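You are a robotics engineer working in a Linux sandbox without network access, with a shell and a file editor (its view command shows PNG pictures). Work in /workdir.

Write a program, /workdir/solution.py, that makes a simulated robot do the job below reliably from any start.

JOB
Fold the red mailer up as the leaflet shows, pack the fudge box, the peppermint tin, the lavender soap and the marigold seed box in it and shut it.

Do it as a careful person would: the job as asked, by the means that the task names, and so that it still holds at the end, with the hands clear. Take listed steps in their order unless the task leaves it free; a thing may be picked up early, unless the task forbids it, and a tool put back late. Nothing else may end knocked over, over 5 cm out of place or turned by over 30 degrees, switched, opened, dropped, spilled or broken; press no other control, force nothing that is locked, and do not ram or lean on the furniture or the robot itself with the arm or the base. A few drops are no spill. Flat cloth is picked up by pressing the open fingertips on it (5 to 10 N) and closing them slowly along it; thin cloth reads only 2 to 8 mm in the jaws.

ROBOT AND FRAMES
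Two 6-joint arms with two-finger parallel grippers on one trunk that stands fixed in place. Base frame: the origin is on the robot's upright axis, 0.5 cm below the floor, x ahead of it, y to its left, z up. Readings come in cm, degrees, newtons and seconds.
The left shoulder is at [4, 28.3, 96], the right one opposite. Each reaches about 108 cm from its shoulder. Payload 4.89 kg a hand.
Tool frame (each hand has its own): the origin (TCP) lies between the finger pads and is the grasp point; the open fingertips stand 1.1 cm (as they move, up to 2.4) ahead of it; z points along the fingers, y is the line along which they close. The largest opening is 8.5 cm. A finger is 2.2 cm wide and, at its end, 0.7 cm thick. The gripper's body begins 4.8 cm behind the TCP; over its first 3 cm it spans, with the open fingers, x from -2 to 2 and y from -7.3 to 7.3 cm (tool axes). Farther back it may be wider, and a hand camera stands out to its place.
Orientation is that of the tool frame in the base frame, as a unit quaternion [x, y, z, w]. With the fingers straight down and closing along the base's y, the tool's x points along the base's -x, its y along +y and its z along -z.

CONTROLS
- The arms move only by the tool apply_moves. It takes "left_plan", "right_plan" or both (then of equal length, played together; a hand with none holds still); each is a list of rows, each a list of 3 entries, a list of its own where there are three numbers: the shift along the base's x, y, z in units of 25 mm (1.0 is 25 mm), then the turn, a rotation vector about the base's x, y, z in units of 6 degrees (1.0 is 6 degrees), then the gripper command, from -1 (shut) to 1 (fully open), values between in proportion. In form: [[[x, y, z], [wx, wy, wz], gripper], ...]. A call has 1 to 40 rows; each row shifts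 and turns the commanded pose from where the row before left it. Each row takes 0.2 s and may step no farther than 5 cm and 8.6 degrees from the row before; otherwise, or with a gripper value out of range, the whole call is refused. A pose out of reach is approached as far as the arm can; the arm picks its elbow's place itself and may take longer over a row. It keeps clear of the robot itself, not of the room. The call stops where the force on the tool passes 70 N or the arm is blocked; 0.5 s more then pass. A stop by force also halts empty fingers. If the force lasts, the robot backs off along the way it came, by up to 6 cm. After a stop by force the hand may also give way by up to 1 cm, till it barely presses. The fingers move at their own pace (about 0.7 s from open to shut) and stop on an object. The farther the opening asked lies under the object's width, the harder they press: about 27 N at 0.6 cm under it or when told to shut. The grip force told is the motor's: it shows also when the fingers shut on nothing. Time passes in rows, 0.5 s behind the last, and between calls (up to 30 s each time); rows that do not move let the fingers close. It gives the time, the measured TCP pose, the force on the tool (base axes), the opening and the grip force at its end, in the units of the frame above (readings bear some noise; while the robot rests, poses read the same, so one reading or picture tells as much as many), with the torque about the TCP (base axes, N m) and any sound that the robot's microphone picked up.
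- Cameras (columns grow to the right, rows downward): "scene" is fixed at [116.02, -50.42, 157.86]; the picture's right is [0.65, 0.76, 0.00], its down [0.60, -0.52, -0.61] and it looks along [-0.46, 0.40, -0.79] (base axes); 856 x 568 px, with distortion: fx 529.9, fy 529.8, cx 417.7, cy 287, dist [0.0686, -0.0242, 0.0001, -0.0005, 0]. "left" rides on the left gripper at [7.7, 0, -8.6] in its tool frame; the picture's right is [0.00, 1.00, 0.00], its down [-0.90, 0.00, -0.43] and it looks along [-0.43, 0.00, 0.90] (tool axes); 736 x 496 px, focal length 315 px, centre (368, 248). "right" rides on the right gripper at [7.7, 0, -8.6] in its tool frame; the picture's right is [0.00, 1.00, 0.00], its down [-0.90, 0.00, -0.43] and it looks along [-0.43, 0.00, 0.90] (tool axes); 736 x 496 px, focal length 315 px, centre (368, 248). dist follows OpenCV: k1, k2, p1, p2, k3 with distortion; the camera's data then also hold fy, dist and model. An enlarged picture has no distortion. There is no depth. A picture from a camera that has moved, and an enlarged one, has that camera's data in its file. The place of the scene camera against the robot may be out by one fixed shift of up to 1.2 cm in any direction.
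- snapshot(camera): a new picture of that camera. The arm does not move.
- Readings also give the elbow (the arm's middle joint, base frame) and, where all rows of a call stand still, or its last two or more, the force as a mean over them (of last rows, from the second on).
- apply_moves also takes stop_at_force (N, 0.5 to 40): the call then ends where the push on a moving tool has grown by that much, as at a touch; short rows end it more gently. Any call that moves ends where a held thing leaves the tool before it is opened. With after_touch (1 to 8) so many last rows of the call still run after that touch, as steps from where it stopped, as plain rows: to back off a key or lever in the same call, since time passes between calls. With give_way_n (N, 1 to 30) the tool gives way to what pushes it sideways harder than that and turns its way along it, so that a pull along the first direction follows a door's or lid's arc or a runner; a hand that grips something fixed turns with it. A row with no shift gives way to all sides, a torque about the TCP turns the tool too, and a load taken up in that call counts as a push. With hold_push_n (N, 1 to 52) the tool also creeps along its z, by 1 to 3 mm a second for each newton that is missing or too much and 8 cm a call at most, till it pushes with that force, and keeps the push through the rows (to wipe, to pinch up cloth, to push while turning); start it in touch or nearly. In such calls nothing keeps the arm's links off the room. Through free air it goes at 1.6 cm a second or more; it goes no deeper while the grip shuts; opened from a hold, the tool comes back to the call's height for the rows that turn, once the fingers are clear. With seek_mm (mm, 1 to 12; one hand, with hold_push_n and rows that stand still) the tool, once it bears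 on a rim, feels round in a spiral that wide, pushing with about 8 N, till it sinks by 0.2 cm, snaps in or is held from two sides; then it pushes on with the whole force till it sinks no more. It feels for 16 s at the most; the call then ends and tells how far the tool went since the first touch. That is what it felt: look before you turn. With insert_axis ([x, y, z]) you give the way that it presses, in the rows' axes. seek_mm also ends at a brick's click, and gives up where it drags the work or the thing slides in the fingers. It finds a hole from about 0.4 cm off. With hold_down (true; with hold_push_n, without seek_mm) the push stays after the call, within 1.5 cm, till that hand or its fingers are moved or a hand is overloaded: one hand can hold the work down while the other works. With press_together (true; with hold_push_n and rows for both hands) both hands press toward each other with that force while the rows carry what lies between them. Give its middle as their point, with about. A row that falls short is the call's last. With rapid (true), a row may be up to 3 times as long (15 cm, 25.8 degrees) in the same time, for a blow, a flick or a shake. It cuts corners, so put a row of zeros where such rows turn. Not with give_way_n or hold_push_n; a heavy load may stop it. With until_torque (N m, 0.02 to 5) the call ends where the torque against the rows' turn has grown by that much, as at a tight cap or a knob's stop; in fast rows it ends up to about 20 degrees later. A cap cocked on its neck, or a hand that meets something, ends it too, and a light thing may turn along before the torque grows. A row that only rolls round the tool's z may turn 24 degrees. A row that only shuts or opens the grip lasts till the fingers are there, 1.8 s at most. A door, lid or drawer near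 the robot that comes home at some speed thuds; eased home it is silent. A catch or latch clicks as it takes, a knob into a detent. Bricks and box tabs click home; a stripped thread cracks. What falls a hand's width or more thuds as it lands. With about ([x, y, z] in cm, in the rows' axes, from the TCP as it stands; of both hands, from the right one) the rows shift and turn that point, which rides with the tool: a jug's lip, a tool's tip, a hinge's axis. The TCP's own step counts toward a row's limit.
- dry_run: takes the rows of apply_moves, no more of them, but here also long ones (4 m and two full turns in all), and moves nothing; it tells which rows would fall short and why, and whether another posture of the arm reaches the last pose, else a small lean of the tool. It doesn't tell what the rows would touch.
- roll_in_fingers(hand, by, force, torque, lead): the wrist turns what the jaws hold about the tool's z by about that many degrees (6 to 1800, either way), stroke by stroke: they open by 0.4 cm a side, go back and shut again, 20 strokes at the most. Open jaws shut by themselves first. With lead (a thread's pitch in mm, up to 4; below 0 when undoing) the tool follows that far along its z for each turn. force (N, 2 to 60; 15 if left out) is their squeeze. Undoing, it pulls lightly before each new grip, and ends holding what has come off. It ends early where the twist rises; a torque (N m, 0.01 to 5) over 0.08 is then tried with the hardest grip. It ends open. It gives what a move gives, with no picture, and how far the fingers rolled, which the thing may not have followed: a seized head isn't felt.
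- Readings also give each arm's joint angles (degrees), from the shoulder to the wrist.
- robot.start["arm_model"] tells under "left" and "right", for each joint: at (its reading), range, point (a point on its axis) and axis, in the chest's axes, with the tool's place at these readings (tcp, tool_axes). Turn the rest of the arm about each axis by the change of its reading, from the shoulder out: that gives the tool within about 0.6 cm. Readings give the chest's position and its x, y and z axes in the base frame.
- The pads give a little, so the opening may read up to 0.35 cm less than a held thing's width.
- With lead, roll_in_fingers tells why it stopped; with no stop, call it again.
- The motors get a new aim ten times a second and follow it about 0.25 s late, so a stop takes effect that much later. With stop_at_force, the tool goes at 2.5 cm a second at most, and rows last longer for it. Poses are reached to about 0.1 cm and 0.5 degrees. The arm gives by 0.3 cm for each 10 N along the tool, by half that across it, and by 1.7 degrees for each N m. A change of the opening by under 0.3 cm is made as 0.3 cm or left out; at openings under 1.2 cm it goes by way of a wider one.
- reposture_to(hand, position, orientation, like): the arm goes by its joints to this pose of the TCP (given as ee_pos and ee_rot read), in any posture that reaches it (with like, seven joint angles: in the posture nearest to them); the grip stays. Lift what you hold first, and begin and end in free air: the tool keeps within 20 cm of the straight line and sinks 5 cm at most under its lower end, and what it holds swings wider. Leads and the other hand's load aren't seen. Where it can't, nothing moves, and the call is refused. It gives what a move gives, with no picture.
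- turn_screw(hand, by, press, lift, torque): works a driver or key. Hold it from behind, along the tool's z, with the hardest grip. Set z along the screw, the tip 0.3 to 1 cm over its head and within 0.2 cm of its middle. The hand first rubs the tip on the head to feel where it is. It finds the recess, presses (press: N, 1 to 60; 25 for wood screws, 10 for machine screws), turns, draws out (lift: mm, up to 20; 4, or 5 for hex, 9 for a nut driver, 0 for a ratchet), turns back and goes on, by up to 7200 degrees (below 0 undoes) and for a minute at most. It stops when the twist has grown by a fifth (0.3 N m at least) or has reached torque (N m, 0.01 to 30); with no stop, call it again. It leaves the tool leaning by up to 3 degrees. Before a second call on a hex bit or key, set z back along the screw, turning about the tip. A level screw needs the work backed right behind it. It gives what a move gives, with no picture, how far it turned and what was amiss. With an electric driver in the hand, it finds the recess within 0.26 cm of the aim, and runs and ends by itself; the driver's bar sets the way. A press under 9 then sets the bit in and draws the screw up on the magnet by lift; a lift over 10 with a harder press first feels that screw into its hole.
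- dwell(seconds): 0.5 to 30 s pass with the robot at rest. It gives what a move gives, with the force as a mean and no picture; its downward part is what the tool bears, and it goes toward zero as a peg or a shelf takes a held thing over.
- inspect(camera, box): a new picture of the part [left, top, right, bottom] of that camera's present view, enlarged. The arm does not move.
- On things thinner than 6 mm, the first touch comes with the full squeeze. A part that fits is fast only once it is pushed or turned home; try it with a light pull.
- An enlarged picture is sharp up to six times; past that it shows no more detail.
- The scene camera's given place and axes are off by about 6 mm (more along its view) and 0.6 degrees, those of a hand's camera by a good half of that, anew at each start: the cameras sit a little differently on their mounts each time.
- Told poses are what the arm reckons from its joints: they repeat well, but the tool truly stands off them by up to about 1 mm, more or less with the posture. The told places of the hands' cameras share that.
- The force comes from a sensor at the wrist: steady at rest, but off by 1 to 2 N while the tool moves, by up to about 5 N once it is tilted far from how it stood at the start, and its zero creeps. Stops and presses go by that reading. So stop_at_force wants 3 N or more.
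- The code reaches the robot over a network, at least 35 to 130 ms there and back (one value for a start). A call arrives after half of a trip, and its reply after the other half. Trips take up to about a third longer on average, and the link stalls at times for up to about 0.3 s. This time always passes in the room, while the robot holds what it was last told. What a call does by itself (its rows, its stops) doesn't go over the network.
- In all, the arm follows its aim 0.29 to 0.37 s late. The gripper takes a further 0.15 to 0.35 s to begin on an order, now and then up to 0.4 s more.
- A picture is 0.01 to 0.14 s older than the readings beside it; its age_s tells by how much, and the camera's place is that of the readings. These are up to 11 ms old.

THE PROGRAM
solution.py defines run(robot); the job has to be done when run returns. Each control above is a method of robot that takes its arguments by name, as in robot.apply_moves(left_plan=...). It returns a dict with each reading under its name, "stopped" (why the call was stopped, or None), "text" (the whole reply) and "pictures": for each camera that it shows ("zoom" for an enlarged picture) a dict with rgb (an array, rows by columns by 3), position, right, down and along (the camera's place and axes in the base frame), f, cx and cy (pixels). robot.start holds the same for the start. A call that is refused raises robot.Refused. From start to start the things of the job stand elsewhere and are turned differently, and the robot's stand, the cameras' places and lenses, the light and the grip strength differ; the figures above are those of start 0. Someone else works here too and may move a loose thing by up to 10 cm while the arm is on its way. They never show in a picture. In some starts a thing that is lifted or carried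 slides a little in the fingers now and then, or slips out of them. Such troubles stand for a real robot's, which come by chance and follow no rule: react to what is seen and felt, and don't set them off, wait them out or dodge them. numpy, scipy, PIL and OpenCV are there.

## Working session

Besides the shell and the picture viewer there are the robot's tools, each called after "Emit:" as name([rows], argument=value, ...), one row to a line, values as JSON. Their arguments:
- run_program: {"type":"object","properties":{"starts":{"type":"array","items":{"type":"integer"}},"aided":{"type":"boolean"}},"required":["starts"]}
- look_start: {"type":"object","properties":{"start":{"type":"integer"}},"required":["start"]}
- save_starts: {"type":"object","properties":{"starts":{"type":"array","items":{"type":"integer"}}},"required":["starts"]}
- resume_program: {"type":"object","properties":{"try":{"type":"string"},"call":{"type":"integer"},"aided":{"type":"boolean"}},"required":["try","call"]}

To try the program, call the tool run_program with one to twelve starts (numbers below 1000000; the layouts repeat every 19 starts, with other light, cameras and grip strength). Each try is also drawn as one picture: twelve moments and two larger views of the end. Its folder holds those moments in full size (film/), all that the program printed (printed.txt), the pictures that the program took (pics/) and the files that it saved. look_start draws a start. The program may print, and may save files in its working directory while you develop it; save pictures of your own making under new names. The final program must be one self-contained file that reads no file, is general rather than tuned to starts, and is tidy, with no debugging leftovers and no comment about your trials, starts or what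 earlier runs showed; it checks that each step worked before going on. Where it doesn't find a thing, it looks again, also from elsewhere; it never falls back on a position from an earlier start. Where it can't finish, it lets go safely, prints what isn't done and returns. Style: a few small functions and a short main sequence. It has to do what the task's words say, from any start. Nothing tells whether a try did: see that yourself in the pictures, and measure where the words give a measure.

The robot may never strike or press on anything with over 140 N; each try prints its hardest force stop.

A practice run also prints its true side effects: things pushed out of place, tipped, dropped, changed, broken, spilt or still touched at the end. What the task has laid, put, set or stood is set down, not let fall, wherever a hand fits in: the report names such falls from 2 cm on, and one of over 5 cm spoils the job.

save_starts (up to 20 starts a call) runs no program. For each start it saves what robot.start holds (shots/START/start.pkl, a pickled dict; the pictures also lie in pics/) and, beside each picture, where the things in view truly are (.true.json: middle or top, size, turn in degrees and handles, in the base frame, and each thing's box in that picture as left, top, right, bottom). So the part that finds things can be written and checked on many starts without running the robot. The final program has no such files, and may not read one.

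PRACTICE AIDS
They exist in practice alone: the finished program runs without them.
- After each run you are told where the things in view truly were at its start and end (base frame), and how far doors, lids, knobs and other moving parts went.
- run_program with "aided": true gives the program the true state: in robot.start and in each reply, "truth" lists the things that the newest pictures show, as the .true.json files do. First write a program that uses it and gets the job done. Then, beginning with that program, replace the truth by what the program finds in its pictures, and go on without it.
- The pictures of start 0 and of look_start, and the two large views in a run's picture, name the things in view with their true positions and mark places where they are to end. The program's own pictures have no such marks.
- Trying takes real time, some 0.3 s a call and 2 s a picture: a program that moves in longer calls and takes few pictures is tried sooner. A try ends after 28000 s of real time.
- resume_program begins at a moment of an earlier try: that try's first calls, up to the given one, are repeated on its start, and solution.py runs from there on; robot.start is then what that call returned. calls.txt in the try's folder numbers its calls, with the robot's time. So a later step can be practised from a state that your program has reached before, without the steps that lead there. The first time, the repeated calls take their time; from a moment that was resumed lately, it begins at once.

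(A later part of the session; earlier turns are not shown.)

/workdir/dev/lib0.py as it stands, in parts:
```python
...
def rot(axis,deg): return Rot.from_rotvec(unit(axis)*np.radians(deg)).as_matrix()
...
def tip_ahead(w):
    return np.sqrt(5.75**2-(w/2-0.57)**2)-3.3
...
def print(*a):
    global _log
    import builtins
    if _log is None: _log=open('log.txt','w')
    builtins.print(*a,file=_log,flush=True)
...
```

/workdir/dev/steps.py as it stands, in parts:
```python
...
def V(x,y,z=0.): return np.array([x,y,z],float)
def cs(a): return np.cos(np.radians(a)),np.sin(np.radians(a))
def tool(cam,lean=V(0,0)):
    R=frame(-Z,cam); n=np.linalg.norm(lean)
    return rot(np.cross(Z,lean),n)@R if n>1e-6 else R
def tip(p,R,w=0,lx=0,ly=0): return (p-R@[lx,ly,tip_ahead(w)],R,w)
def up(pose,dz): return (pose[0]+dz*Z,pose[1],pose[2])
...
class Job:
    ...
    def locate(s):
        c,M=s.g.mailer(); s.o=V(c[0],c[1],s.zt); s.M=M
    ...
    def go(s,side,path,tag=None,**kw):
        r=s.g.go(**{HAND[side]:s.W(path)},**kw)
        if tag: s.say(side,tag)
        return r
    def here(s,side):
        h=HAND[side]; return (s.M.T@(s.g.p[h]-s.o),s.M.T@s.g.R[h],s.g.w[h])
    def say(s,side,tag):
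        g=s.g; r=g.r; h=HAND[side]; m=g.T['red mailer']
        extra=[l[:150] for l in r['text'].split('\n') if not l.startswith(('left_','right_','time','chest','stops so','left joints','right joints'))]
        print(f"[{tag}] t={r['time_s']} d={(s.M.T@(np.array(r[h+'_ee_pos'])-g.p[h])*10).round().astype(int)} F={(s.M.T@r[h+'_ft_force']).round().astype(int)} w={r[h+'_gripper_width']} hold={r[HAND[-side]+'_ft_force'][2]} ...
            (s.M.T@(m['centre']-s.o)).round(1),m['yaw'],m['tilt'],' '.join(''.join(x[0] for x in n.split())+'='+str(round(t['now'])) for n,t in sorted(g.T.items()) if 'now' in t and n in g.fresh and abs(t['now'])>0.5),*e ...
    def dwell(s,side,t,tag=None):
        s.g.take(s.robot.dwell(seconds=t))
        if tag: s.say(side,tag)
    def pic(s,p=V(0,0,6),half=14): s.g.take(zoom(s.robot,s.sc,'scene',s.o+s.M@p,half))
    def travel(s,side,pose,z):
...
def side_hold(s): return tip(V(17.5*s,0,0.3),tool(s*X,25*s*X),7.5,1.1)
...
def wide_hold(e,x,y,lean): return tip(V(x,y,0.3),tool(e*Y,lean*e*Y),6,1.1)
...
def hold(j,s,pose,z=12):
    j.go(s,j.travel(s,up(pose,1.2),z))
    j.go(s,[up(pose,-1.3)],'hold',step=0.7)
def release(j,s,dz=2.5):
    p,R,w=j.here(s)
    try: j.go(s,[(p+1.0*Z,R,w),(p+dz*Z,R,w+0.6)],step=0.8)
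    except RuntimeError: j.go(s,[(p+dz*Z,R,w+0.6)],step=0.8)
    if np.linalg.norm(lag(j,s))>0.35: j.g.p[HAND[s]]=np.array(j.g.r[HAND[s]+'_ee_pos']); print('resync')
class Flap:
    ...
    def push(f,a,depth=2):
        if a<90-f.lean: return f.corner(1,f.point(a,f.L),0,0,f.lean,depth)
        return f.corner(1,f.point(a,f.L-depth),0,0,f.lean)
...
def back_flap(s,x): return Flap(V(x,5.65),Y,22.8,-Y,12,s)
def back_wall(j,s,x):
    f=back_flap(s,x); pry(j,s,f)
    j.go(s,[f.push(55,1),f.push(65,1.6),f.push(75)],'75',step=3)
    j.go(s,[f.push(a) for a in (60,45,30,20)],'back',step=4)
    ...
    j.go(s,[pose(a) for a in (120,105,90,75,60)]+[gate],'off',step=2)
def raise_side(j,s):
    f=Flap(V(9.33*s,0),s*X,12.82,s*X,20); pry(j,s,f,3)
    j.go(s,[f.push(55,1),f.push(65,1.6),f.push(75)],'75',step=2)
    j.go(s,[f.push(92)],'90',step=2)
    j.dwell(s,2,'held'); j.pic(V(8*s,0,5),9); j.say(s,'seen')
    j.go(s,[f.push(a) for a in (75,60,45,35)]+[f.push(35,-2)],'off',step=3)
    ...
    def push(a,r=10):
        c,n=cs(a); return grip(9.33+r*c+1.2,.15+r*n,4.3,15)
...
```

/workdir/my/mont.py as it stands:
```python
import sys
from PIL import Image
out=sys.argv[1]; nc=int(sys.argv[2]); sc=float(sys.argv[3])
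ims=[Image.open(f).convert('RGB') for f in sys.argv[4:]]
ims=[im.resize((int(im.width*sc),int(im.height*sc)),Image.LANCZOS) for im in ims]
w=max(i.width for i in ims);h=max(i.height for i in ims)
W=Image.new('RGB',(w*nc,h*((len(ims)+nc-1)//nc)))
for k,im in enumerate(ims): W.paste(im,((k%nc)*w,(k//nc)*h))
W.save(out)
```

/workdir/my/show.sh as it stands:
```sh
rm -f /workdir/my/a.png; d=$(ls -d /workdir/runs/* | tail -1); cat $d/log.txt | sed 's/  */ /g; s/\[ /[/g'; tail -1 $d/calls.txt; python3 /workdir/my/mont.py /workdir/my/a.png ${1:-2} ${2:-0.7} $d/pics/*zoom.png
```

Emit:
resume_program(try="012_start55", call=12, aided=true)

```text
start 55: the program ran to its end; ended at 155 s after 49 calls; force stops 0; side effects: none; picture: runs/014_start55/film.png
truly, at the start (base frame, cm): red mailer middle [54.5, 0.7, 73.8], turned -109.0 degrees; fudge box middle [34.1, -12.2, 74.6], turned 161.0 degrees; red mailer inside top [54.8, 0.6, 74.0], turned -109.0 degrees; peppermint tin middle [37.5, 14.6, 74.5], turned 40.0 degrees; lavender soap middle [94.4, 14.3, 74.7], turned -48.0 degrees; marigold seed box middle [105.2, -10.5, 74.5], turned 95.0 degrees; mailer leaflet middle [72.0, 36.1, 86.9], turned -4.0 degrees; red mailer left inner wall middle [60.8, 19.0, 73.8], turned to 0.0 degrees (shut 90.0, open 0.0); red mailer left wall top middle [59.7, 15.8, 73.8], turned to 0.0 degrees (shut 90.0, open 0.0); red mailer right inner wall middle [48.1, -17.7, 73.8], turned to -0.0 degrees (shut 90.0, open 0.0); red mailer left outer wall middle [58.6, 12.5, 73.8], turned to -0.0 degrees (shut 90.0, open 0.0); red mailer left front ear middle [50.0, 14.4, 73.8], turned to -0.0 degrees (shut 90.0, open 0.0); red mailer right back ear middle [58.9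, -13.0, 73.8], turned to 0.0 degrees (shut 90.0, open 0.0); red mailer right wall top middle [49.2, -14.4, 73.8], turned to -0.0 degrees (shut 90.0, open 0.0); red mailer right lid wing middle [67.5, -15.0, 73.8], turned to 0.0 degrees (shut 90.0, open 0.0); red mailer right outer wall middle [50.4, -11.1, 73.8], turned to -0.0 degrees (shut 90.0, open 0.0)
truly, at the end (base frame, cm): red mailer middle [57.5, -2.0, 73.8], turned -65.0 degrees; fudge box middle [31.3, -6.9, 74.6], turned 159.0 degrees; red mailer inside top [57.9, -1.8, 74.0], turned -65.0 degrees; peppermint tin middle [37.5, 14.6, 74.5], turned 40.0 degrees; lavender soap middle [94.4, 14.3, 74.7], turned -48.0 degrees; marigold seed box middle [105.2, -10.5, 74.5], turned 95.0 degrees; red mailer left wall top middle [50.9, 12.5, 73.8], turned to -0.5 degrees (shut 90.0, open 0.0); red mailer left inner wall middle [49.4, 15.6, 73.8], turned to 0.4 degrees (shut 90.0, open 0.0); red mailer right inner wall middle [65.7, -19.6, 73.8], turned to 0.2 degrees (shut 90.0, open 0.0); red mailer left outer wall middle [52.3, 9.4, 73.8], turned to 0.0 degrees (shut 90.0, open 0.0); red mailer right wall top middle [64.2, -16.5, 73.8], turned to -0.2 degrees (shut 90.0, open 0.0); red mailer right outer wall middle [62.8, -13.4, 73.8], turned to 0.0 degrees (shut 90.0, open 0.0); red mailer left front ear middle [49.7, 4.4, 77.5], turned to 87.4 degrees (shut 90.0, open 0.0); red mailer left back ear middle [58.1, 8.7, 77.6], turned to 78.1 degrees (shut 90.0, open 0.0); red mailer right front ear middle [57.3, -12.1, 77.5], turned to 88.2 degrees (shut 90.0, open 0.0); red mailer right back ear middle [65.9, -8.3, 77.7], turned to 86.1 degrees (shut 90.0, open 0.0)
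truly, parts that move: red mailer left inner wall turns from 90 (shut) to 0 (open) degrees: 0 at the start, 0 to 0.5 on the way, 0.4 at the end; red mailer left wall top turns from 90 (shut) to 0 (open) degrees: 0 at the start, -0.5 to 0 on the way, -0.5 at the end; red mailer right inner wall turns from 90 (shut) to 0 (open) degrees: -0 at the start, -0 to 0.3 on the way, 0.2 at the end; red mailer left outer wall turns from 90 (shut) to 0 (open) degrees: -0 at the start, -0.4 to 3 on the way, 0 at the end; red mailer left front ear turns from 90 (shut) to 0 (open) degrees: -0 at the start, -0 to 151.2 on the way, 87.4 at the end; red mailer right back ear turns from 90 (shut) to 0 (open) degrees: 0 at the start, 0 to 148.8 on the way, 86.1 at the end; red mailer right wall top turns from 90 (shut) to 0 (open) degrees: -0 at the start, -0.3 to -0 on the way, -0.2 at the end; red mailer right lid wing turns from 90 (shut) to 0 (open) degrees: 0 at the start, 0 to 82.3 on the way, 82.3 at the end
```

```bash
cd /workdir && sh my/show.sh 3 0.55
```

```text
resync
[hold] t=45.2 d=[0 1 11] F=[0 -6 26] w=6.1 hold=0.0 [-0.1 -0.2 0.1] -65.0 0 fw=75
[pry in] t=51.2 d=[-1 5 4] F=[0 14 6] w=2.0 hold=25.9 [0. 0. 0.1] -65.0 0 fw=75
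 edge 0.05 table -0.04 F [0.7 13.8 5.8]
[roll] t=52.7 d=[-1 2 1] F=[1 6 0] w=2.0 hold=25.9 [0. 0. 0.1] -65.0 0 bw=1 fw=75 l=1
[pried] t=55.9 d=[-1 2 1] F=[0 8 1] w=2.0 hold=26.1 [-0. -0.1 0.1] -65.0 0 bw=3 fw=75 l=4
[45] t=58.3 d=[-1 -1 0] F=[-1 1 -1] w=2.0 hold=25.2 [0. 0. 0.1] -65.0 0 bw=27 fw=75 l=22 tf=6
[75] t=60.3 d=[-1 0 0] F=[1 2 0] w=2.0 hold=25.4 [0. 0. 0.1] -65.0 0 bw=39 fw=75 l=47 tf=5
[back] t=62.5 d=[-1 0 0] F=[0 0 0] w=2.0 hold=25.8 [0. 0. 0.1] -65.0 0 bw=10 fw=75 l=19 tf=1
[hold] t=70.0 d=[0 2 10] F=[-5 -5 25] w=7.7 hold=-0.2 [0. -0.1 0.1] -65.0 0 fw=75 l=19 tf=1
[over] t=74.0 d=[-1 -1 1] F=[1 -1 3] w=2.0 hold=24.6 [-0. 0.2 0.1] -66.0 0 bw=125 fw=75 l=44
[held] t=78.6 d=[-1 -1 0] F=[1 -1 3] w=2.0 hold=24.4 [-0. 0.2 0.1] -66.0 0 bw=125 fw=75 l=43
[off] t=82.8 d=[0 0 0] F=[1 0 0] w=2.0 hold=24.2 [-0. 0.2 0.1] -65.0 0 bw=70 fw=75 l=25 tf=1
[behind] t=89.4 d=[0 0 0] F=[-2 1 -2] w=0.0 hold=24.5 [0. 0. 0.1] -65.0 0 
[ear 90] t=91.5 d=[-1 0 1] F=[-8 0 -1] w=0.0 hold=23.4 [0.2 0. 0.5] -65.0 3 lbe=84 llw=25 row=2
[ear over] t=93.9 d=[0 0 0] F=[-4 0 0] w=0.0 hold=23.8 [0.2 0. 0.2] -65.0 1 bw=62 lbe=147 llw=80 rbe=1 row=1
[held] t=98.5 d=[0 0 0] F=[-3 0 -1] w=0.0 hold=23.7 [0.2 0. 0.2] -65.0 1 bw=62 lbe=147 llw=80 rbe=1 row=1
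[off] t=102.0 d=[0 0 0] F=[-2 0 -3] w=0.0 hold=23.7 [0.2 0. 0.1] -65.0 0 lbe=85 rbe=1
[behind] t=104.0 d=[0 0 0] F=[-3 0 -3] w=0.0 hold=23.7 [0.2 0. 0.1] -65.0 0 rbe=1
[ear 90] t=106.2 d=[0 1 0] F=[-3 -1 -3] w=0.0 hold=23.8 [0.2 0.1 0.1] -66.0 0 lbe=85 lfe=87 rbe=1
[ear over] t=108.5 d=[-1 0 0] F=[0 0 -1] w=0.0 hold=24.0 [0.1 0. 0.1] -66.0 0 fw=69 lbe=85 lfe=151 rbe=1
[held] t=113.1 d=[0 0 0] F=[0 0 -1] w=0.0 hold=23.9 [0.1 0. 0.1] -66.0 0 fw=69 lbe=85 lfe=151 rbe=1
[off] t=116.6 d=[1 1 0] F=[-1 0 -3] w=0.0 hold=23.9 [0.1 0. 0.1] -66.0 0 lbe=78 lfe=88 rbe=1
[hold] t=123.2 d=[-1 1 12] F=[-7 -2 28] w=7.51 hold=-0.6 [0. 0. 0.1] -66.0 0 lbe=78 lfe=88 rbe=1
[behind] t=125.4 d=[0 1 1] F=[-2 0 -1] w=0.0 hold=30.4 [0. 0. 0.1] -66.0 0 lbe=78 lfe=88 rbe=6
[ear 90] t=127.6 d=[2 0 2] F=[3 -1 2] w=0.0 hold=30.2 [0. 0. 0.6] -66.0 3 lbe=78 low=3 rbe=85 rlw=27
[ear over] t=129.9 d=[0 0 1] F=[0 -1 -1] w=0.0 hold=30.5 [0. 0. 0.3] -66.0 1 bw=62 lbe=78 lfe=87 low=1 rbe=149 rlw=82 row=-1
[held] t=134.5 d=[0 0 1] F=[0 -1 -1] w=0.0 hold=30.4 [0. 0. 0.3] -66.0 1 bw=62 lbe=78 lfe=87 low=1 rbe=149 rlw=82 row=-1
[off] t=138.0 d=[-1 1 1] F=[-3 -1 0] w=0.0 hold=30.1 [0. 0. 0.1] -66.0 0 lbe=78 lfe=87 rbe=86
[behind] t=140.0 d=[0 1 1] F=[-2 -1 -1] w=0.0 hold=30.3 [0. 0. 0.1] -66.0 0 lbe=78 lfe=87 llw=50
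[ear 90] t=142.2 d=[-1 1 1] F=[-1 -1 -1] w=0.0 hold=30.1 [0.1 0.2 0.1] -65.0 0 lbe=78 lfe=87 rbe=86 rfe=91
[ear over] t=144.6 d=[0 1 1] F=[0 -1 1] w=0.0 hold=30.5 [0.1 0.2 0.1] -65.0 0 fw=68 lbe=78 lfe=87 rbe=86 rfe=152
[held] t=149.1 d=[0 1 1] F=[-1 0 1] w=0.0 hold=30.3 [0.1 0.2 0.1] -65.0 0 fw=68 lbe=78 lfe=87 rbe=86 rfe=152
[off] t=152.6 d=[-1 0 1] F=[-3 -1 -1] w=0.0 hold=30.3 [0.1 0.2 0.1] -65.0 0 lbe=78 lfe=87 rbe=86 rfe=88
[end] t=154.9 d=[0 1 0] F=[-3 -1 -1] w=0.0 hold=-1.9 [0. 0.1 0.1] -65.0 0 lbe=78 lfe=87 rbe=86 rfe=88
61 155.0 s inspect
```

View /workdir/my/a.png

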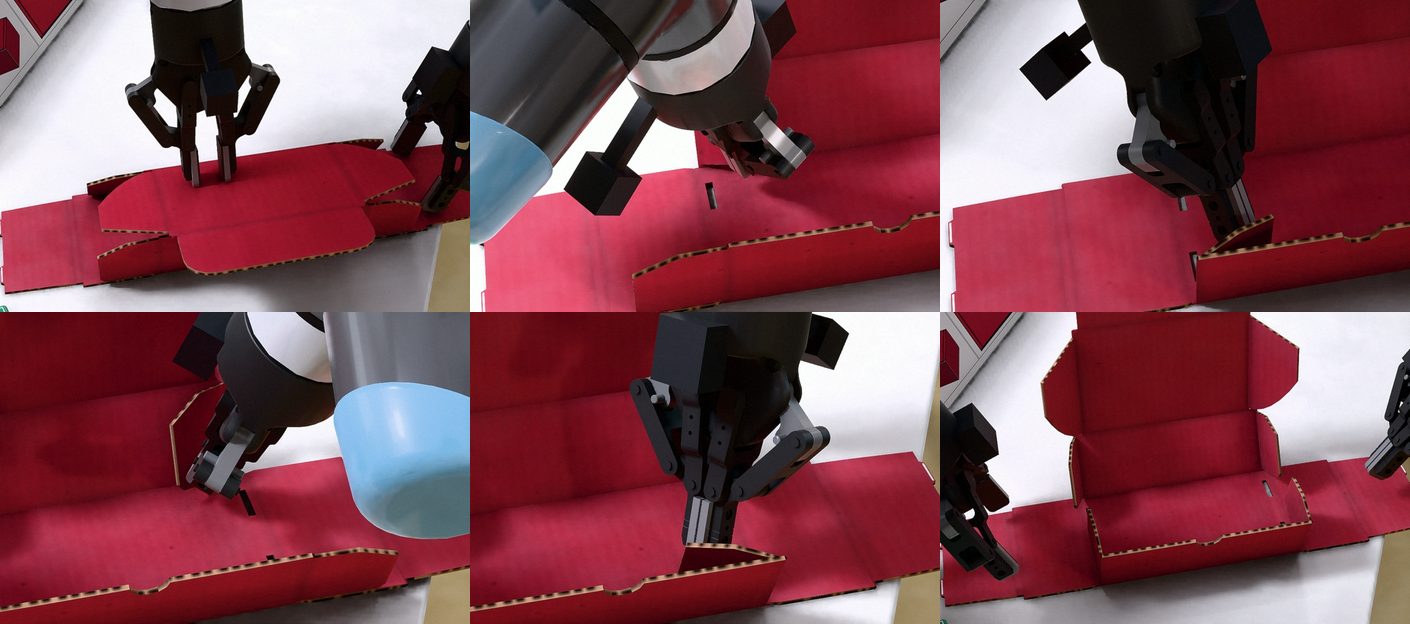

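```bash
cd /workdir && grep -h "bw=" runs/010_start55/log.txt runs/009_start22/log.txt | sed 's/  */ /g' | cut -c1-170 | head -24; cat > my/model.py <<'EOF'
import builtins,itertools
ZT=0
exec(open('/workdir/dev/lib0.py').read()); exec(open('/workdir/dev/steps.py').read()); exec(open('/workdir/dev/kin.py').read()); print=builtins.print
import cv2
def fill(poly):
    poly=np.array(poly,np.float32); lo,hi=poly.min(0),poly.max(0)
    P=[(x,y) for x in np.arange(lo[0],hi[0],.6) for y in np.arange(lo[1],hi[1],.6) if cv2.pointPolygonTest(poly,(float(x),float(y)),False)>0]
    for a,b in zip(poly,np.roll(poly,1,0)): P+=list(np.linspace(a,b,int(np.linalg.norm(a-b)/.4)+2))
    return np.c_[np.array(P),np.full(len(P),.15)]
def rect(x0,x1,y0,y1): return [(x0,y0),(x1,y0),(x1,y1),(x0,y1)]
EAR=[(9,5.88),(9,11.63),(11.65,11.45),(14.08,10.05),(14.08,6.27),(13.65,5.88)]
WING=[(8.2,12.25),(9.05,12.42),(9.9,12.8),(10.7,13.4),(11.6,14.28),(12.5,15.47),(13.38,16.86),(13.38,20.3),(8.17,22.15)]
TK=[(7.6,22.95),(7.53,26.45),(7.36,27.2),(6.9,27.85),(6.2,28.3),(5.4,28.45)]
PAN={'base':(None,None,None,rect(-9.33,9.33,-5.65,5.65)),'fw':('base',V(0,-5.65,.15),-X,rect(-9,9,-11.9,-5.65)),'bw':('base',V(0,5.65,.15),X,rect(-9,9,5.65,11.95)),
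 'l':('bw',V(0,11.95,.15),X,rect(-8.17,8.17,11.95,22.92)),'tf':('l',V(0,22.92,.15),X,TK+[(-x,y) for x,y in TK[::-1]])}
for s,c in((1,'r'),(-1,'l')):
    m=lambda P,e=1:[(s*x,e*y) for x,y in P]
    PAN[c+'fe']=('fw',V(9*s,0,.15),-s*Y,m(EAR,-1)); PAN[c+'be']=('bw',V(9*s,0,.15),-s*Y,m(EAR)); PAN[c+'lw']=('l',V(8.17*s,0,.15),-s*Y,m(WING))
    PAN[c+'ow']=('base',V(9.33*s,0,.15),-s*Y,m(rect(9.33,15.62,-5.7,5.7))); PAN[c+'wt']=(c+'ow',V(15.62*s,0,.15),-s*Y,m(rect(15.62,16.32,-5.3,5.3)))
    PAN[c+'iw']=(c+'wt',V(16.32*s,0,.15),-s*Y,m([(16.32,-5.3),(22.15,-4.95),(22.15,4.95),(16.32,5.3)]))
PTS={k:fill(v[3]) for k,v in PAN.items()}
def box(**A):
    T={};out={}
    for k,(par,h,ax,_) in PAN.items():
        if par is None: R,t=np.eye(3),np.zeros(3)
        else:
            r=rot(ax,A.get(k,0)); R0,t0=T[par]; R,t=R0@r,t0+R0@(h-r@h)
        T[k]=R,t; out[k]=PTS[k]@R.T+t
    return out
def boxes(w):
    t=tip_ahead(w);h=w/2
    B=[(-1.1,1.1,h,h+.7,t-3.75,t),(-.8,.8,h+.5,h+1.3,t-2.5,t-.6),(-1.35,1.35,h+.5,h+2,t-3.7,t-2.5),(-1.95,1.95,h,h+3,t-5,t-3.7),(-1.95,1.95,h*.6,.4*w+4.2,t-6.5,t-5),(-1.95,1.95,0,.25*w+5.3,min(t-8,-5.6),t-6.5),
       (-1.4,1.4,0,.13*w+6.2,-7.4,-5.6),(-3,3,0,4.2,-9,-6),(-3.8,3.8,0,2.2,-18,-7.5),(-2.2,2.2,0,3.8,-18,-7.5),(-5.7,-3.7,0,1.7,-10.8,-7.5),(7,10.1,0,1.3,-11.6,-8),(3,7,0,.5,-11.5,-9.5),(-5,5,0,5,-30,-18)]
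    B=np.array(B); return B[:,::2],B[:,1::2]
def cloud(pose):
    p,R,w=pose; lo,hi=boxes(w); G=np.array(list(itertools.product((0,.5,1),repeat=3)))
    P=(lo[:,None]+G*(hi-lo)[:,None]).reshape(-1,3); return np.r_[P,P*[1,-1,1]]@R.T+p
def dist(pose,P,skip=0):
    p,R,w=pose; lo,hi=boxes(w); Q=(P-p)@R; Q[:,1]=abs(Q[:,1])
    d=np.maximum(lo[skip:,None]-Q,Q-hi[skip:,None]); return (np.linalg.norm(np.maximum(d,0),axis=-1)+np.minimum(d.max(-1),0)).min()
def clear(pose,B,touch=()):
    D={k:dist(pose,P,3 if k in touch else 0) for k,P in B.items()}; D['table']=cloud(pose)[:,2].min(); return D
def brief(D,lim=2): return ' '.join(f'{k}={v:.1f}' for k,v in sorted(D.items(),key=lambda x:x[1]) if v<lim)
EOF
cat > /tmp/a.py <<'EOF'
exec(open('/workdir/my/model.py').read())
for e,name in((1,'rbe'),(-1,'rfe')):
 for other in (0,85):
  print(name,'other',other)
  for a in (-30,0,35,70,105,140):
    A=dict(fw=76,bw=78,l=8,rfe=other,rbe=other); A[name]=max(0,a+14); B=box(**A); B={k:B[k] for k in('fw','bw','l','tf','rfe','rbe','rlw')}
    res=[]
    for ca in range(-30,91,15):
     for la in range(-30,91,15):
      for le in (10,20,30,40,50):
        c,n=cs(a); R=tool(V(*cs(-ca)),le*V(*cs(-la)))
        D=clear(tip(V(9+4*c,e*(6.2-4*n),2.8),R),B,[name]); D[name]+=1; D['table']-=.3; res.append((round(min(min(D.values()),2),1),-le,-abs(ca-la),ca,la))
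    res.sort(reverse=True); print(a,[(float(r[0]),-r[1],r[3],r[4]) for r in res[:6]])
EOF
time python3 /tmp/a.py
```

```text
rbe other 0
-30 [(1.7, 40, 0, -30), (1.6, 40, -30, -30), (1.6, 40, -15, -30), (1.6, 50, 90, -30), (1.5, 40, 15, -15), (1.5, 40, 0, 30)]
0 [(1.9, 50, -30, 60), (1.8, 40, 60, 60), (1.8, 40, 45, 45), (1.8, 40, 30, 30), (1.8, 40, 15, 15), (1.8, 50, -15, 60)]
35 [(2.0, 30, 90, 90), (2.0, 40, -30, 60), (1.9, 30, 75, 75), (1.9, 30, 60, 60), (1.9, 30, 45, 45), (1.9, 30, 30, 30)]
70 [(2.0, 20, 75, 75), (2.0, 20, 60, 60), (2.0, 20, 45, 45), (2.0, 20, 90, 75), (2.0, 20, 75, 60), (2.0, 20, 60, 75)]
105 [(2.0, 20, 90, 90), (2.0, 20, 75, 75), (2.0, 20, 60, 60), (2.0, 20, 90, 75), (2.0, 20, 75, 90), (2.0, 20, 75, 60)]
140 [(1.7, 30, 90, 90), (1.7, 30, 90, 75), (1.7, 30, 30, 75), (1.6, 20, 90, 90), (1.6, 20, 90, 75), (1.6, 30, 75, 75)]
rbe other 85
-30 [(1.7, 40, 0, -30), (1.6, 40, -30, -30), (1.6, 40, -15, -30), (1.6, 50, 90, -30), (1.5, 40, 15, -15), (1.5, 40, 0, 30)]
0 [(1.9, 50, -30, 60), (1.8, 40, 60, 60), (1.8, 40, 45, 45), (1.8, 40, 30, 30), (1.8, 40, 15, 15), (1.8, 50, 0, 75)]
35 [(2.0, 40, -15, 75), (2.0, 40, -30, 60), (1.9, 30, 45, 45), (1.9, 30, 30, 30), (1.9, 30, 60, 45), (1.9, 30, 30, 45)]
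70 [(1.9, 40, 90, 15), (1.9, 40, 90, 0), (1.9, 50, 90, 0), (1.8, 40, 15, 15), (1.8, 40, 75, 15), (1.8, 40, -30, 30)]
105 [(1.4, 20, 75, 45), (1.4, 50, 90, 15), (1.3, 20, 75, 90), (1.3, 20, 60, 90), (1.3, 20, 90, 45), (1.3, 30, 90, 30)]
140 [(1.7, 30, 30, 75), (1.6, 20, 90, 90), (1.6, 20, 90, 75), (1.6, 30, 75, 75), (1.6, 30, 75, 90), (1.6, 30, 45, 60)]
rfe other 0
-30 [(2.0, 10, 45, 45), (2.0, 10, 30, 30), (2.0, 10, 15, 15), (2.0, 10, 45, 30), (2.0, 10, 30, 45), (2.0, 10, 30, 15)]
0 [(2.0, 20, 30, 30), (2.0, 20, 15, 15), (2.0, 20, 0, 0), (2.0, 20, -15, -15), (2.0, 20, -30, -30), (2.0, 20, 45, 30)]
35 [(2.0, 20, 0, 0), (2.0, 20, -15, -15), (2.0, 20, -30, -30), (2.0, 20, 15, 0), (2.0, 20, 0, 15), (2.0, 20, 0, -15)]
70 [(2.0, 20, -15, -15), (2.0, 20, -30, -30), (2.0, 20, -15, 0), (2.0, 20, -30, -15), (2.0, 20, -30, 0), (2.0, 20, 30, -30)]
105 [(2.0, 20, -30, -30), (2.0, 20, 90, -30), (2.0, 30, 60, -15), (2.0, 30, 75, -15), (2.0, 30, 90, -15), (2.0, 40, 90, 0)]
140 [(1.6, 10, 90, -30), (1.6, 20, 90, -30), (1.6, 30, -15, -30), (1.6, 30, 75, -30), (1.6, 40, -15, -30), (1.6, 40, 0, -30)]
rfe other 85
-30 [(2.0, 10, 45, 45), (2.0, 10, 30, 30), (2.0, 10, 15, 15), (2.0, 10, 45, 30), (2.0, 10, 30, 45), (2.0, 10, 30, 15)]
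0 [(2.0, 20, 30, 30), (2.0, 20, 15, 15), (2.0, 20, 0, 0), (2.0, 20, -15, -15), (2.0, 20, -30, -30), (2.0, 20, 45, 30)]
35 [(2.0, 20, 0, 0), (2.0, 20, -15, -15), (2.0, 20, -30, -30), (2.0, 20, 15, 0), (2.0, 20, 0, 15), (2.0, 20, 0, -15)]
70 [(2.0, 20, -15, 0), (2.0, 20, -30, 0), (2.0, 20, 45, -30), (2.0, 20, 60, -30), (2.0, 20, 75, -30), (2.0, 30, 0, 0)]
105 [(2.0, 40, 90, 0), (1.9, 30, 90, 0), (1.9, 40, 75, 0), (1.9, 50, 90, 0), (1.8, 20, 90, -15), (1.8, 30, 75, 0)]
140 [(1.6, 10, 90, -30), (1.6, 20, 90, -30), (1.6, 30, 75, -30), (1.6, 40, 75, -15), (1.6, 50, 75, -15), (1.5, 10, 90, 0)]
real	0m22.267s
user	0m22.299s
sys	0m0.088s
```

```bash
cd /workdir && cat > /tmp/a.py <<'EOF'
exec(open('/workdir/my/model.py').read())
for le in (40,50):
 for e,name,other in((1,'rbe',0),(-1,'rfe',88)):
  print(name,le)
  for a in (-30,0,35,70,105,135):
    A=dict(fw=76,bw=75,l=20,rfe=other,rbe=other); A[name]=max(0,a+14); B=box(**A); B={k:B[k] for k in('fw','bw','l','tf','rfe','rbe','rlw')}
    c,n=cs(a); R=rot(Z,-np.interp(a,[0,135],[0,30])*(e>0))@tool(-Y,le*X); r=np.interp(a,[-30,35],[4.9,4])
    print('  ',a,brief(clear(tip(V(9+r*c,e*(6.2-r*n),2.6),R),B,[name]),2.5))
EOF
python3 /tmp/a.py
```

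```text
rbe 40
   -30 rlw=0.1 rbe=1.8 table=2.2
   0 rlw=0.3 rbe=1.8 table=2.2
   35 rlw=1.1 rbe=1.5 table=2.2
   70 rbe=1.7 rlw=2.1 table=2.2
   105 rbe=1.7 rlw=2.0 table=2.2
   135 rlw=1.1 rbe=1.6 bw=1.8 l=1.9 table=2.2
rfe 40
   -30 rfe=1.8 table=2.2
   0 rfe=1.8 table=2.2
   35 rfe=1.6 table=2.2
   70 rfe=1.5 table=2.2
   105 rfe=1.1 table=2.2 rbe=2.2
   135 rfe=0.8 fw=1.5 table=2.2
rbe 50
   -30 rlw=1.5 rbe=1.9 table=2.0
   0 rlw=1.7 table=2.0 rbe=2.0
   35 rlw=1.5 rbe=1.8 table=2.0
   70 table=2.0 rbe=2.2
   105 table=2.0 rbe=2.4
   135 bw=1.9 table=2.0 rbe=2.1 fw=2.4 rlw=2.4 rfe=2.4
rfe 50
   -30 rfe=1.9 table=2.0
   0 table=2.0 rfe=2.0
   35 rfe=1.9 table=2.0
   70 table=2.0 rfe=2.2
   105 rfe=1.6 table=2.0 rbe=2.2
   135 rfe=1.0 fw=1.4 table=2.0
```

```bash
cd /workdir && python3 - <<'EOF'
s=open('/workdir/dev/steps.py').read()
a=s.index("def back_wall"); b=s.index("def raise_side")
s=s[:a]+'''def swing(pose,pivot,axis,deg):
    R=rot(axis,deg); return (pivot+R@(pose[0]-pivot),R@pose[1],pose[2])
def wide(pose,w): return (pose[0],pose[1],w)
def back_off(pose,d): return (pose[0]-d*pose[1][:,2],pose[1],pose[2])
def crease_back(j,s,x,wall=76,top=62):
    FH,BH=V(0,-5.65,.15),V(0,5.65,.15)
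    def pinch(b,w): return swing(swing(tip(V(x,-5.65,3.4),tool(s*X),0),FH,-X,wall-90-b*.25),BH,-X,b)[:2]+(w,)
    j.go(s,j.travel(s,back_off(pinch(0,4),5),8)+[pinch(0,4)])
    j.go(s,[pinch(0,0)],'pinched')
    j.go(s,[pinch(b,0) for b in np.linspace(0,top,9)[1:]],'lifted')
    j.dwell(s,2,'held'); j.pic()
    j.go(s,[pinch(b,0) for b in np.linspace(top,0,9)[1:]],'down')
    release(j,-s); j.go(-s,[up(j.here(-s),14)],'holder off')
    j.go(s,[pinch(0,3)]); j.go(s,[back_off(pinch(0,3),5)],'let go')
def back_over(j,s,x):
    f=back_flap(s,x)
    j.go(s,j.travel(s,(f.push(16,0)[0]+Y,)+f.push(16)[1:],17))
    j.go(s,[f.push(a,1) for a in range(20,61,10)]+[f.push(a) for a in range(70,111,10)],'110',step=4)
    j.go(s,[f.push(120,5),f.push(130,9),f.push(137,12),f.push(142,13)],'over',step=4)
    j.dwell(s,4,'held'); j.pic()
    j.go(s,[f.push(130,9),f.push(120,5)]+[f.push(a) for a in range(110,69,-10)]+[f.push(70,-4)],'off',step=4)
def ear(j,s,e,wall=78,top=138):
    hy=5.65+2.5/np.tan(np.radians(wall))
    def pose(a):
        c,n=cs(a); r=np.interp(a,[-30,35],[4.9,4])
        return tip(V(s*(9+r*c),e*(hy-r*n),2.6),rot(Z,-s*np.interp(a,[0,135],[0,30])*(e>0))@tool(-Y,50*s*X))
    start=pose(-30); out=(start[0]+3*s*X,start[1],0)
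    gate=tip(V(17*s,0,3),start[1])
    j.go(s,[gate,out,start],'behind')
    j.go(s,[pose(a) for a in (-10,15,35,55,75)],'ear 90',step=1.6)
    j.go(s,[pose(a) for a in (90,105,120,top)],step=1.6)
    j.dwell(s,4,'held'); j.pic(V(8*s,0,5),9)
    j.go(s,[pose(a) for a in (120,105,90,75,60,45)]+[gate],'off',step=2)
'''+s[b:]
open('/workdir/dev/steps.py','w').write(s)
EOF
cat > dev/e2.py <<'EOF'
ZT=73.65
def run(robot):
    j=Job(robot); g=j.g
    release(j,-1); j.locate()
    hold(j,-1,wide_hold(1,-3,10.8,35),2)
    crease_back(j,1,4.5)
    j.locate()
    hold(j,1,side_hold(1),9)
    back_over(j,-1,-3.5)
    j.locate()
    j.go(-1,[tip(V(-20,8,26),tool(-Y)),tip(V(-18,0,10),tool(-Y,-50*X))])
    ear(j,-1,1); ear(j,-1,-1)
    release(j,1)
    hold(j,-1,side_hold(-1),8)
    j.locate()
    j.go(1,j.travel(1,tip(V(18,0,8),tool(-Y,50*X)),8))
    ear(j,1,1); ear(j,1,-1)
    release(j,-1)
    j.pic(); j.say(1,'end')
EOF
cat dev/lib0.py dev/steps.py dev/e2.py > solution.py; python3 my/fake.py 57 -2 -65; python3 my/fake.py 57 -2 -45;  python3 my/fake.py 50 0 -90
```

```text
calls 52
calls 52
6 ['run:212', 'crease_back:165'] gap 1.4 (7, 9) reach 17.9 q6 72 q5 11 q4 83 151 low 2.3
16 ['run:215', 'back_over:172'] gap 17.9 (19, 14) reach 1.2 q6 164 q5 11 q4 66 88 low 4.0
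calls 52
```

Emit:
resume_program(try="012_start55", call=12, aided=true)

```text
start 55: the program ran to its end; ended at 156 s after 53 calls; force stops 0; side effects: gift box left inner is still touched; picture: runs/015_start55/film.png
truly, at the start (base frame, cm): red mailer middle [54.5, 0.7, 73.8], turned -109.0 degrees; fudge box middle [34.1, -12.2, 74.6], turned 161.0 degrees; red mailer inside top [54.8, 0.6, 74.0], turned -109.0 degrees; peppermint tin middle [37.5, 14.6, 74.5], turned 40.0 degrees; lavender soap middle [94.4, 14.3, 74.7], turned -48.0 degrees; marigold seed box middle [105.2, -10.5, 74.5], turned 95.0 degrees; mailer leaflet middle [72.0, 36.1, 86.9], turned -4.0 degrees; red mailer left inner wall middle [60.8, 19.0, 73.8], turned to 0.0 degrees (shut 90.0, open 0.0); red mailer left wall top middle [59.7, 15.8, 73.8], turned to 0.0 degrees (shut 90.0, open 0.0); red mailer right inner wall middle [48.1, -17.7, 73.8], turned to -0.0 degrees (shut 90.0, open 0.0); red mailer left outer wall middle [58.6, 12.5, 73.8], turned to -0.0 degrees (shut 90.0, open 0.0); red mailer left front ear middle [50.0, 14.4, 73.8], turned to -0.0 degrees (shut 90.0, open 0.0); red mailer right back ear middle [58.9, -13.0, 73.8], turned to 0.0 degrees (shut 90.0, open 0.0); red mailer right wall top middle [49.2, -14.4, 73.8], turned to -0.0 degrees (shut 90.0, open 0.0); red mailer right lid wing middle [67.5, -15.0, 73.8], turned to 0.0 degrees (shut 90.0, open 0.0); red mailer right outer wall middle [50.4, -11.1, 73.8], turned to -0.0 degrees (shut 90.0, open 0.0)
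truly, at the end (base frame, cm): red mailer middle [57.5, -2.0, 74.6], turned -65.0 degrees; fudge box middle [31.3, -6.9, 74.6], turned 159.0 degrees; red mailer inside top [57.9, -1.9, 74.7], turned -65.0 degrees; peppermint tin middle [37.5, 14.6, 74.5], turned 40.0 degrees; lavender soap middle [94.4, 14.3, 74.7], turned -48.0 degrees; marigold seed box middle [105.2, -10.5, 74.5], turned 95.0 degrees; red mailer left wall top middle [50.8, 12.5, 74.6], turned to -0.4 degrees (shut 90.0, open 0.0); red mailer left inner wall middle [49.4, 15.6, 74.6], turned to 0.4 degrees (shut 90.0, open 0.0); red mailer right inner wall middle [65.7, -19.7, 74.6], turned to 0.2 degrees (shut 90.0, open 0.0); red mailer right wall top middle [64.2, -16.5, 74.6], turned to -0.2 degrees (shut 90.0, open 0.0); red mailer left outer wall middle [52.3, 9.3, 74.6], turned to -0.0 degrees (shut 90.0, open 0.0); red mailer right outer wall middle [62.8, -13.4, 74.6], turned to 0.0 degrees (shut 90.0, open 0.0); red mailer left front ear middle [50.2, 4.7, 78.9], turned to 86.8 degrees (shut 90.0, open 0.0); red mailer right front ear middle [57.9, -12.0, 78.9], turned to 85.4 degrees (shut 90.0, open 0.0); red mailer left back ear middle [60.5, 12.0, 73.9], turned to 0.5 degrees (shut 90.0, open 0.0); red mailer right back ear middle [70.2, -8.9, 73.9], turned to 0.1 degrees (shut 90.0, open 0.0)
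truly, parts that move: red mailer left inner wall turns from 90 (shut) to 0 (open) degrees: 0 at the start, 0 to 0.4 on the way, 0.4 at the end; red mailer left wall top turns from 90 (shut) to 0 (open) degrees: 0 at the start, -0.4 to 0 on the way, -0.4 at the end; red mailer right inner wall turns from 90 (shut) to 0 (open) degrees: -0 at the start, -0 to 0.3 on the way, 0.2 at the end; red mailer left outer wall turns from 90 (shut) to 0 (open) degrees: -0 at the start, -0.1 to 0.8 on the way, -0 at the end; red mailer left front ear turns from 90 (shut) to 0 (open) degrees: -0 at the start, -0 to 150 on the way, 86.8 at the end; red mailer right back ear turns from 90 (shut) to 0 (open) degrees: 0 at the start, 0 to 0.1 on the way, 0.1 at the end; red mailer right wall top turns from 90 (shut) to 0 (open) degrees: -0 at the start, -0.3 to -0 on the way, -0.2 at the end; red mailer right lid wing turns from 90 (shut) to 0 (open) degrees: 0 at the start, 0 to 0.1 on the way, 0.1 at the end
```

```bash
cd /workdir && sh my/show.sh 4 0.42
```

```text
resync
[hold] t=40.8 d=[0 1 12] F=[-2 -6 31] w=6.07 hold=-0.9 [0.1 0. 0.1] -65.0 0 fw=75
[pinched] t=46.6 d=[0 0 0] F=[0 2 0] w=0.3 hold=30.7 [0.1 0. 0.1] -65.0 0 fw=75
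[lifted] t=49.0 d=[1 0 0] F=[1 -3 -1] w=0.3 hold=30.8 [0.2 3. 5.2] -65.0 61 bw=60 fw=61 l=2
[held] t=51.5 d=[1 0 0] F=[1 -3 -1] w=0.3 hold=30.3 [0.1 3. 5.1] -65.0 61 bw=61 fw=61 l=1
[down] t=54.1 d=[0 1 1] F=[1 2 0] w=0.3 hold=29.8 [0.2 0.1 0.1] -65.0 0 fw=75 low=1 l=1 row=1
[holder off] t=57.3 d=[0 0 0] F=[2 -1 0] w=6.62 hold=3.2 [0.1 0. 0.1] -65.0 0 bw=8 fw=76 row=1
[let go] t=59.9 d=[0 1 0] F=[0 0 0] w=3.0 hold=-0.3 [0.1 0.2 1. ] -65.0 9 bw=9 fw=74 row=1
[hold] t=64.0 d=[0 2 11] F=[-5 -5 25] w=7.58 hold=-0.7 [0.1 -0. 0.1] -65.0 0 bw=9 fw=74
[110] t=74.5 d=[1 1 0] F=[0 0 0] w=2.0 hold=25.3 [0.1 -0. 0.1] -65.0 0 bw=9 fw=74 low=1
[over] t=76.5 d=[1 2 0] F=[0 0 0] w=2.0 hold=25.2 [0.1 -0. 0.1] -65.0 0 bw=9 fw=74 low=1
[held] t=81.1 d=[1 2 0] F=[0 0 1] w=2.0 hold=24.7 [0.1 -0. 0.1] -65.0 0 bw=9 fw=74 low=1
[off] t=84.4 d=[1 2 0] F=[0 0 0] w=2.0 hold=24.1 [0.1 -0. 0.1] -65.0 0 bw=9 fw=74
[behind] t=90.1 d=[1 1 0] F=[-3 0 -4] w=0.0 hold=24.6 [0. 0. 0.1] -65.0 0 low=1
[ear 90] t=92.3 d=[1 2 1] F=[-3 1 -4] w=0.0 hold=24.4 [0. 0. 0.1] -65.0 0 low=1
[held] t=98.4 d=[1 1 0] F=[-4 0 -3] w=0.0 hold=24.5 [0. 0. 0.1] -65.0 0 bw=9 low=1
[off] t=101.3 d=[1 1 0] F=[-3 0 -5] w=0.0 hold=24.2 [0. 0. 0.1] -65.0 0 low=1
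[behind] t=103.1 d=[1 1 1] F=[-2 0 -5] w=0.0 hold=24.1 [0. 0. 0.1] -65.0 0 fw=74 low=1
[ear 90] t=105.3 d=[1 1 0] F=[-4 0 -4] w=0.0 hold=25.8 [0.1 0.2 0.1] -66.0 0 lfe=83 low=1
[held] t=111.5 d=[1 1 1] F=[-3 1 -4] w=0.0 hold=25.9 [0. 0.1 0.1] -65.0 0 fw=69 lfe=150 low=1
[off] t=114.3 d=[1 1 0] F=[-3 0 -4] w=0.0 hold=26.3 [0. 0.1 0.1] -65.0 0 lfe=87 low=1
[hold] t=123.3 d=[1 1 12] F=[-3 -2 29] w=7.7 hold=-1.1 [0. 0. 0.1] -65.0 0 lfe=87
[behind] t=129.3 d=[0 1 1] F=[-4 -2 -1] w=0.0 hold=28.8 [0. 0. 0.1] -65.0 0 lfe=87
[ear 90] t=131.5 d=[0 2 1] F=[-3 -2 -2] w=0.0 hold=29.0 [0. 0. 0.1] -65.0 0 lfe=87
[held] t=137.6 d=[0 1 1] F=[-3 -1 -2] w=0.0 hold=28.5 [0. 0. 0.1] -65.0 0 bw=9 lfe=87
[off] t=140.5 d=[0 1 1] F=[-4 -1 -1] w=0.0 hold=28.8 [0. 0. 0.1] -65.0 0 lfe=87
[behind] t=142.3 d=[0 1 1] F=[-4 -1 -1] w=0.0 hold=29.0 [0. 0. 0.1] -65.0 0 fw=69 lfe=87
[ear 90] t=144.5 d=[0 2 1] F=[-2 -2 -1] w=0.0 hold=28.6 [0. 0.1 0.1] -65.0 0 lfe=87 rfe=81
[held] t=150.6 d=[1 2 1] F=[-3 -1 -1] w=0.0 hold=28.6 [0. 0.1 0.1] -65.0 0 fw=69 lfe=87 rfe=148
[off] t=153.5 d=[0 1 1] F=[-4 -2 -1] w=0.0 hold=28.9 [0. 0.1 0.1] -65.0 0 lfe=87 rfe=85
[end] t=155.8 d=[0 2 0] F=[-4 -2 -1] w=0.0 hold=-2.2 [-0. 0.1 0.9] -65.0 8 lfe=87 rfe=85
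65 155.9 s inspect
```

View /workdir/my/a.png

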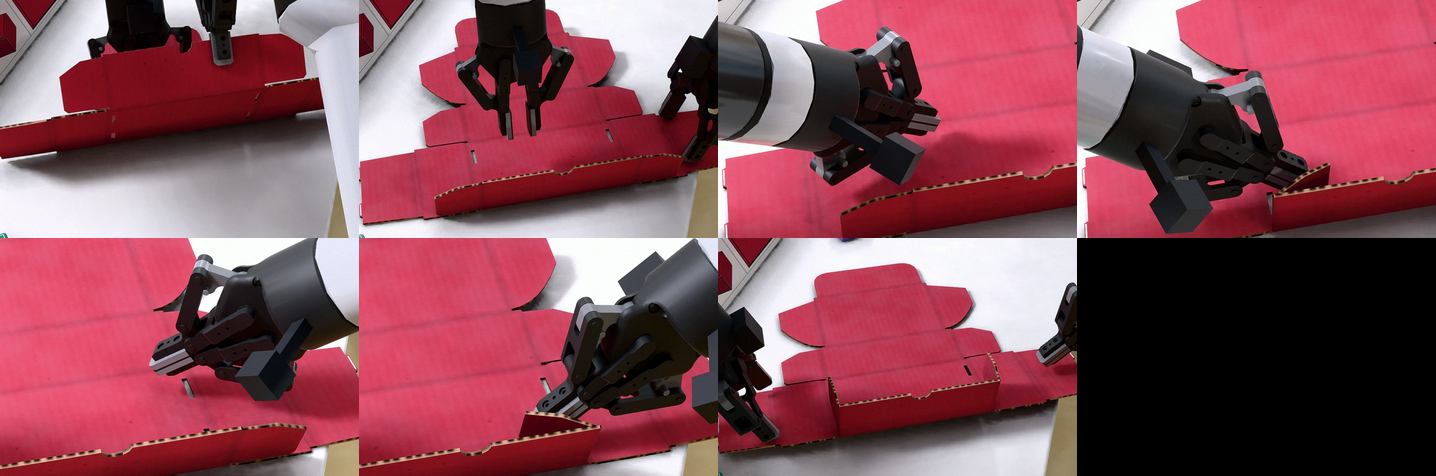

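```bash
cd /workdir && python3 - <<'EOF'
s=open('/workdir/dev/steps.py').read()
a=s.index("    j.go(s,[pinch(b,0) for b in np.linspace(top,0,9)"); b=s.index("    j.go(s,[f.push(120,5),f.push(130,9),f.push(137")
s=s[:a]+'''    j.go(s,[pinch(b,0) for b in np.linspace(top,36,5)[1:]],'down')
    release(j,-s); j.go(-s,[back_off(j.here(-s),4),up(back_off(j.here(-s),4),18)],'holder off')
    j.go(s,[pinch(b,0) for b in np.linspace(36,-1,5)[1:]],'down')
    f=back_flap(-s,-3.5*s)
    j.go(-s,j.travel(-s,(f.push(20,0)[0]+Y,)+f.push(20)[1:],17))
    j.go(-s,[f.push(a,1) for a in range(20,61,10)]+[f.push(a) for a in range(70,111,10)],'110',step=4)
    j.go(-s,[f.push(a) for a in range(100,59,-10)],'60',step=4)
    j.go(s,[pinch(0,3)]); j.go(s,[back_off(pinch(0,3),5)],'let go')
def back_over(j,s,x):
    f=back_flap(s,x)
    j.go(s,[f.push(a) for a in range(70,111,10)],'110',step=4)
'''+s[b:]
s=s.replace("wall=76,top=62","wall=76,top=70")
open('/workdir/dev/steps.py','w').write(s)
EOF
cat dev/lib0.py dev/steps.py dev/e2.py > solution.py; python3 my/fake.py 57 -2 -65
```

```text
calls 55
```

Emit:
resume_program(try="012_start55", call=12, aided=true)

```text
start 55: the program ran to its end; ended at 160 s after 56 calls; force stops 0; side effects: none; picture: runs/016_start55/film.png
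truly, at the start (base frame, cm): red mailer middle [54.5, 0.7, 73.8], turned -109.0 degrees; fudge box middle [34.1, -12.2, 74.6], turned 161.0 degrees; red mailer inside top [54.8, 0.6, 74.0], turned -109.0 degrees; peppermint tin middle [37.5, 14.6, 74.5], turned 40.0 degrees; lavender soap middle [94.4, 14.3, 74.7], turned -48.0 degrees; marigold seed box middle [105.2, -10.5, 74.5], turned 95.0 degrees; mailer leaflet middle [72.0, 36.1, 86.9], turned -4.0 degrees; red mailer left inner wall middle [60.8, 19.0, 73.8], turned to 0.0 degrees (shut 90.0, open 0.0); red mailer left wall top middle [59.7, 15.8, 73.8], turned to 0.0 degrees (shut 90.0, open 0.0); red mailer right inner wall middle [48.1, -17.7, 73.8], turned to -0.0 degrees (shut 90.0, open 0.0); red mailer left outer wall middle [58.6, 12.5, 73.8], turned to -0.0 degrees (shut 90.0, open 0.0); red mailer left front ear middle [50.0, 14.4, 73.8], turned to -0.0 degrees (shut 90.0, open 0.0); red mailer right back ear middle [58.9, -13.0, 73.8], turned to 0.0 degrees (shut 90.0, open 0.0); red mailer right wall top middle [49.2, -14.4, 73.8], turned to -0.0 degrees (shut 90.0, open 0.0); red mailer right lid wing middle [67.5, -15.0, 73.8], turned to 0.0 degrees (shut 90.0, open 0.0); red mailer right outer wall middle [50.4, -11.1, 73.8], turned to -0.0 degrees (shut 90.0, open 0.0)
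truly, at the end (base frame, cm): red mailer middle [57.4, -3.2, 73.8], turned -45.0 degrees; fudge box middle [31.3, -6.9, 74.6], turned 159.0 degrees; red mailer inside top [57.7, -2.9, 74.0], turned -45.0 degrees; peppermint tin middle [37.5, 14.6, 74.5], turned 40.0 degrees; lavender soap middle [94.4, 14.3, 74.7], turned -48.0 degrees; marigold seed box middle [105.2, -10.5, 74.5], turned 95.0 degrees; red mailer left wall top middle [46.0, 8.0, 73.8], turned to -0.0 degrees (shut 90.0, open 0.0); red mailer left inner wall middle [43.6, 10.5, 73.8], turned to 0.0 degrees (shut 90.0, open 0.0); red mailer left outer wall middle [48.5, 5.6, 73.8], turned to 0.0 degrees (shut 90.0, open 0.0); red mailer right front ear middle [61.0, -15.9, 76.7], turned to 0.9 degrees (shut 90.0, open 0.0); red mailer left back ear middle [55.0, 10.8, 75.3], turned to 0.0 degrees (shut 90.0, open 0.0); red mailer right inner wall middle [71.2, -16.8, 73.8], turned to 0.1 degrees (shut 90.0, open 0.0); red mailer right wall top middle [68.8, -14.4, 73.8], turned to 0.4 degrees (shut 90.0, open 0.0); red mailer left front ear middle [44.6, 0.2, 76.7], turned to 0.0 degrees (shut 90.0, open 0.0); red mailer right outer wall middle [66.3, -12.0, 73.8], turned to 0.0 degrees (shut 90.0, open 0.0); red mailer left lid wing middle [61.1, 15.5, 79.6], turned to 0.4 degrees (shut 90.0, open 0.0)
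truly, parts that move: red mailer left inner wall turns from 90 (shut) to 0 (open) degrees: 0 at the start, 0 to 0.3 on the way, 0 at the end; red mailer left wall top turns from 90 (shut) to 0 (open) degrees: 0 at the start, -0.1 to 0.3 on the way, -0 at the end; red mailer right inner wall turns from 90 (shut) to 0 (open) degrees: -0 at the start, -0 to 0.6 on the way, 0.1 at the end; red mailer left outer wall turns from 90 (shut) to 0 (open) degrees: -0 at the start, -0 to 1.1 on the way, 0 at the end; red mailer left front ear turns from 90 (shut) to 0 (open) degrees: -0 at the start, -0 to -0 on the way, 0 at the end; red mailer right back ear turns from 90 (shut) to 0 (open) degrees: 0 at the start, -0.2 to 0.7 on the way, 0.5 at the end; red mailer right wall top turns from 90 (shut) to 0 (open) degrees: -0 at the start, -0.6 to 0.5 on the way, 0.4 at the end; red mailer right lid wing turns from 90 (shut) to 0 (open) degrees: 0 at the start, 0 to 0.1 on the way, 0.1 at the end
```

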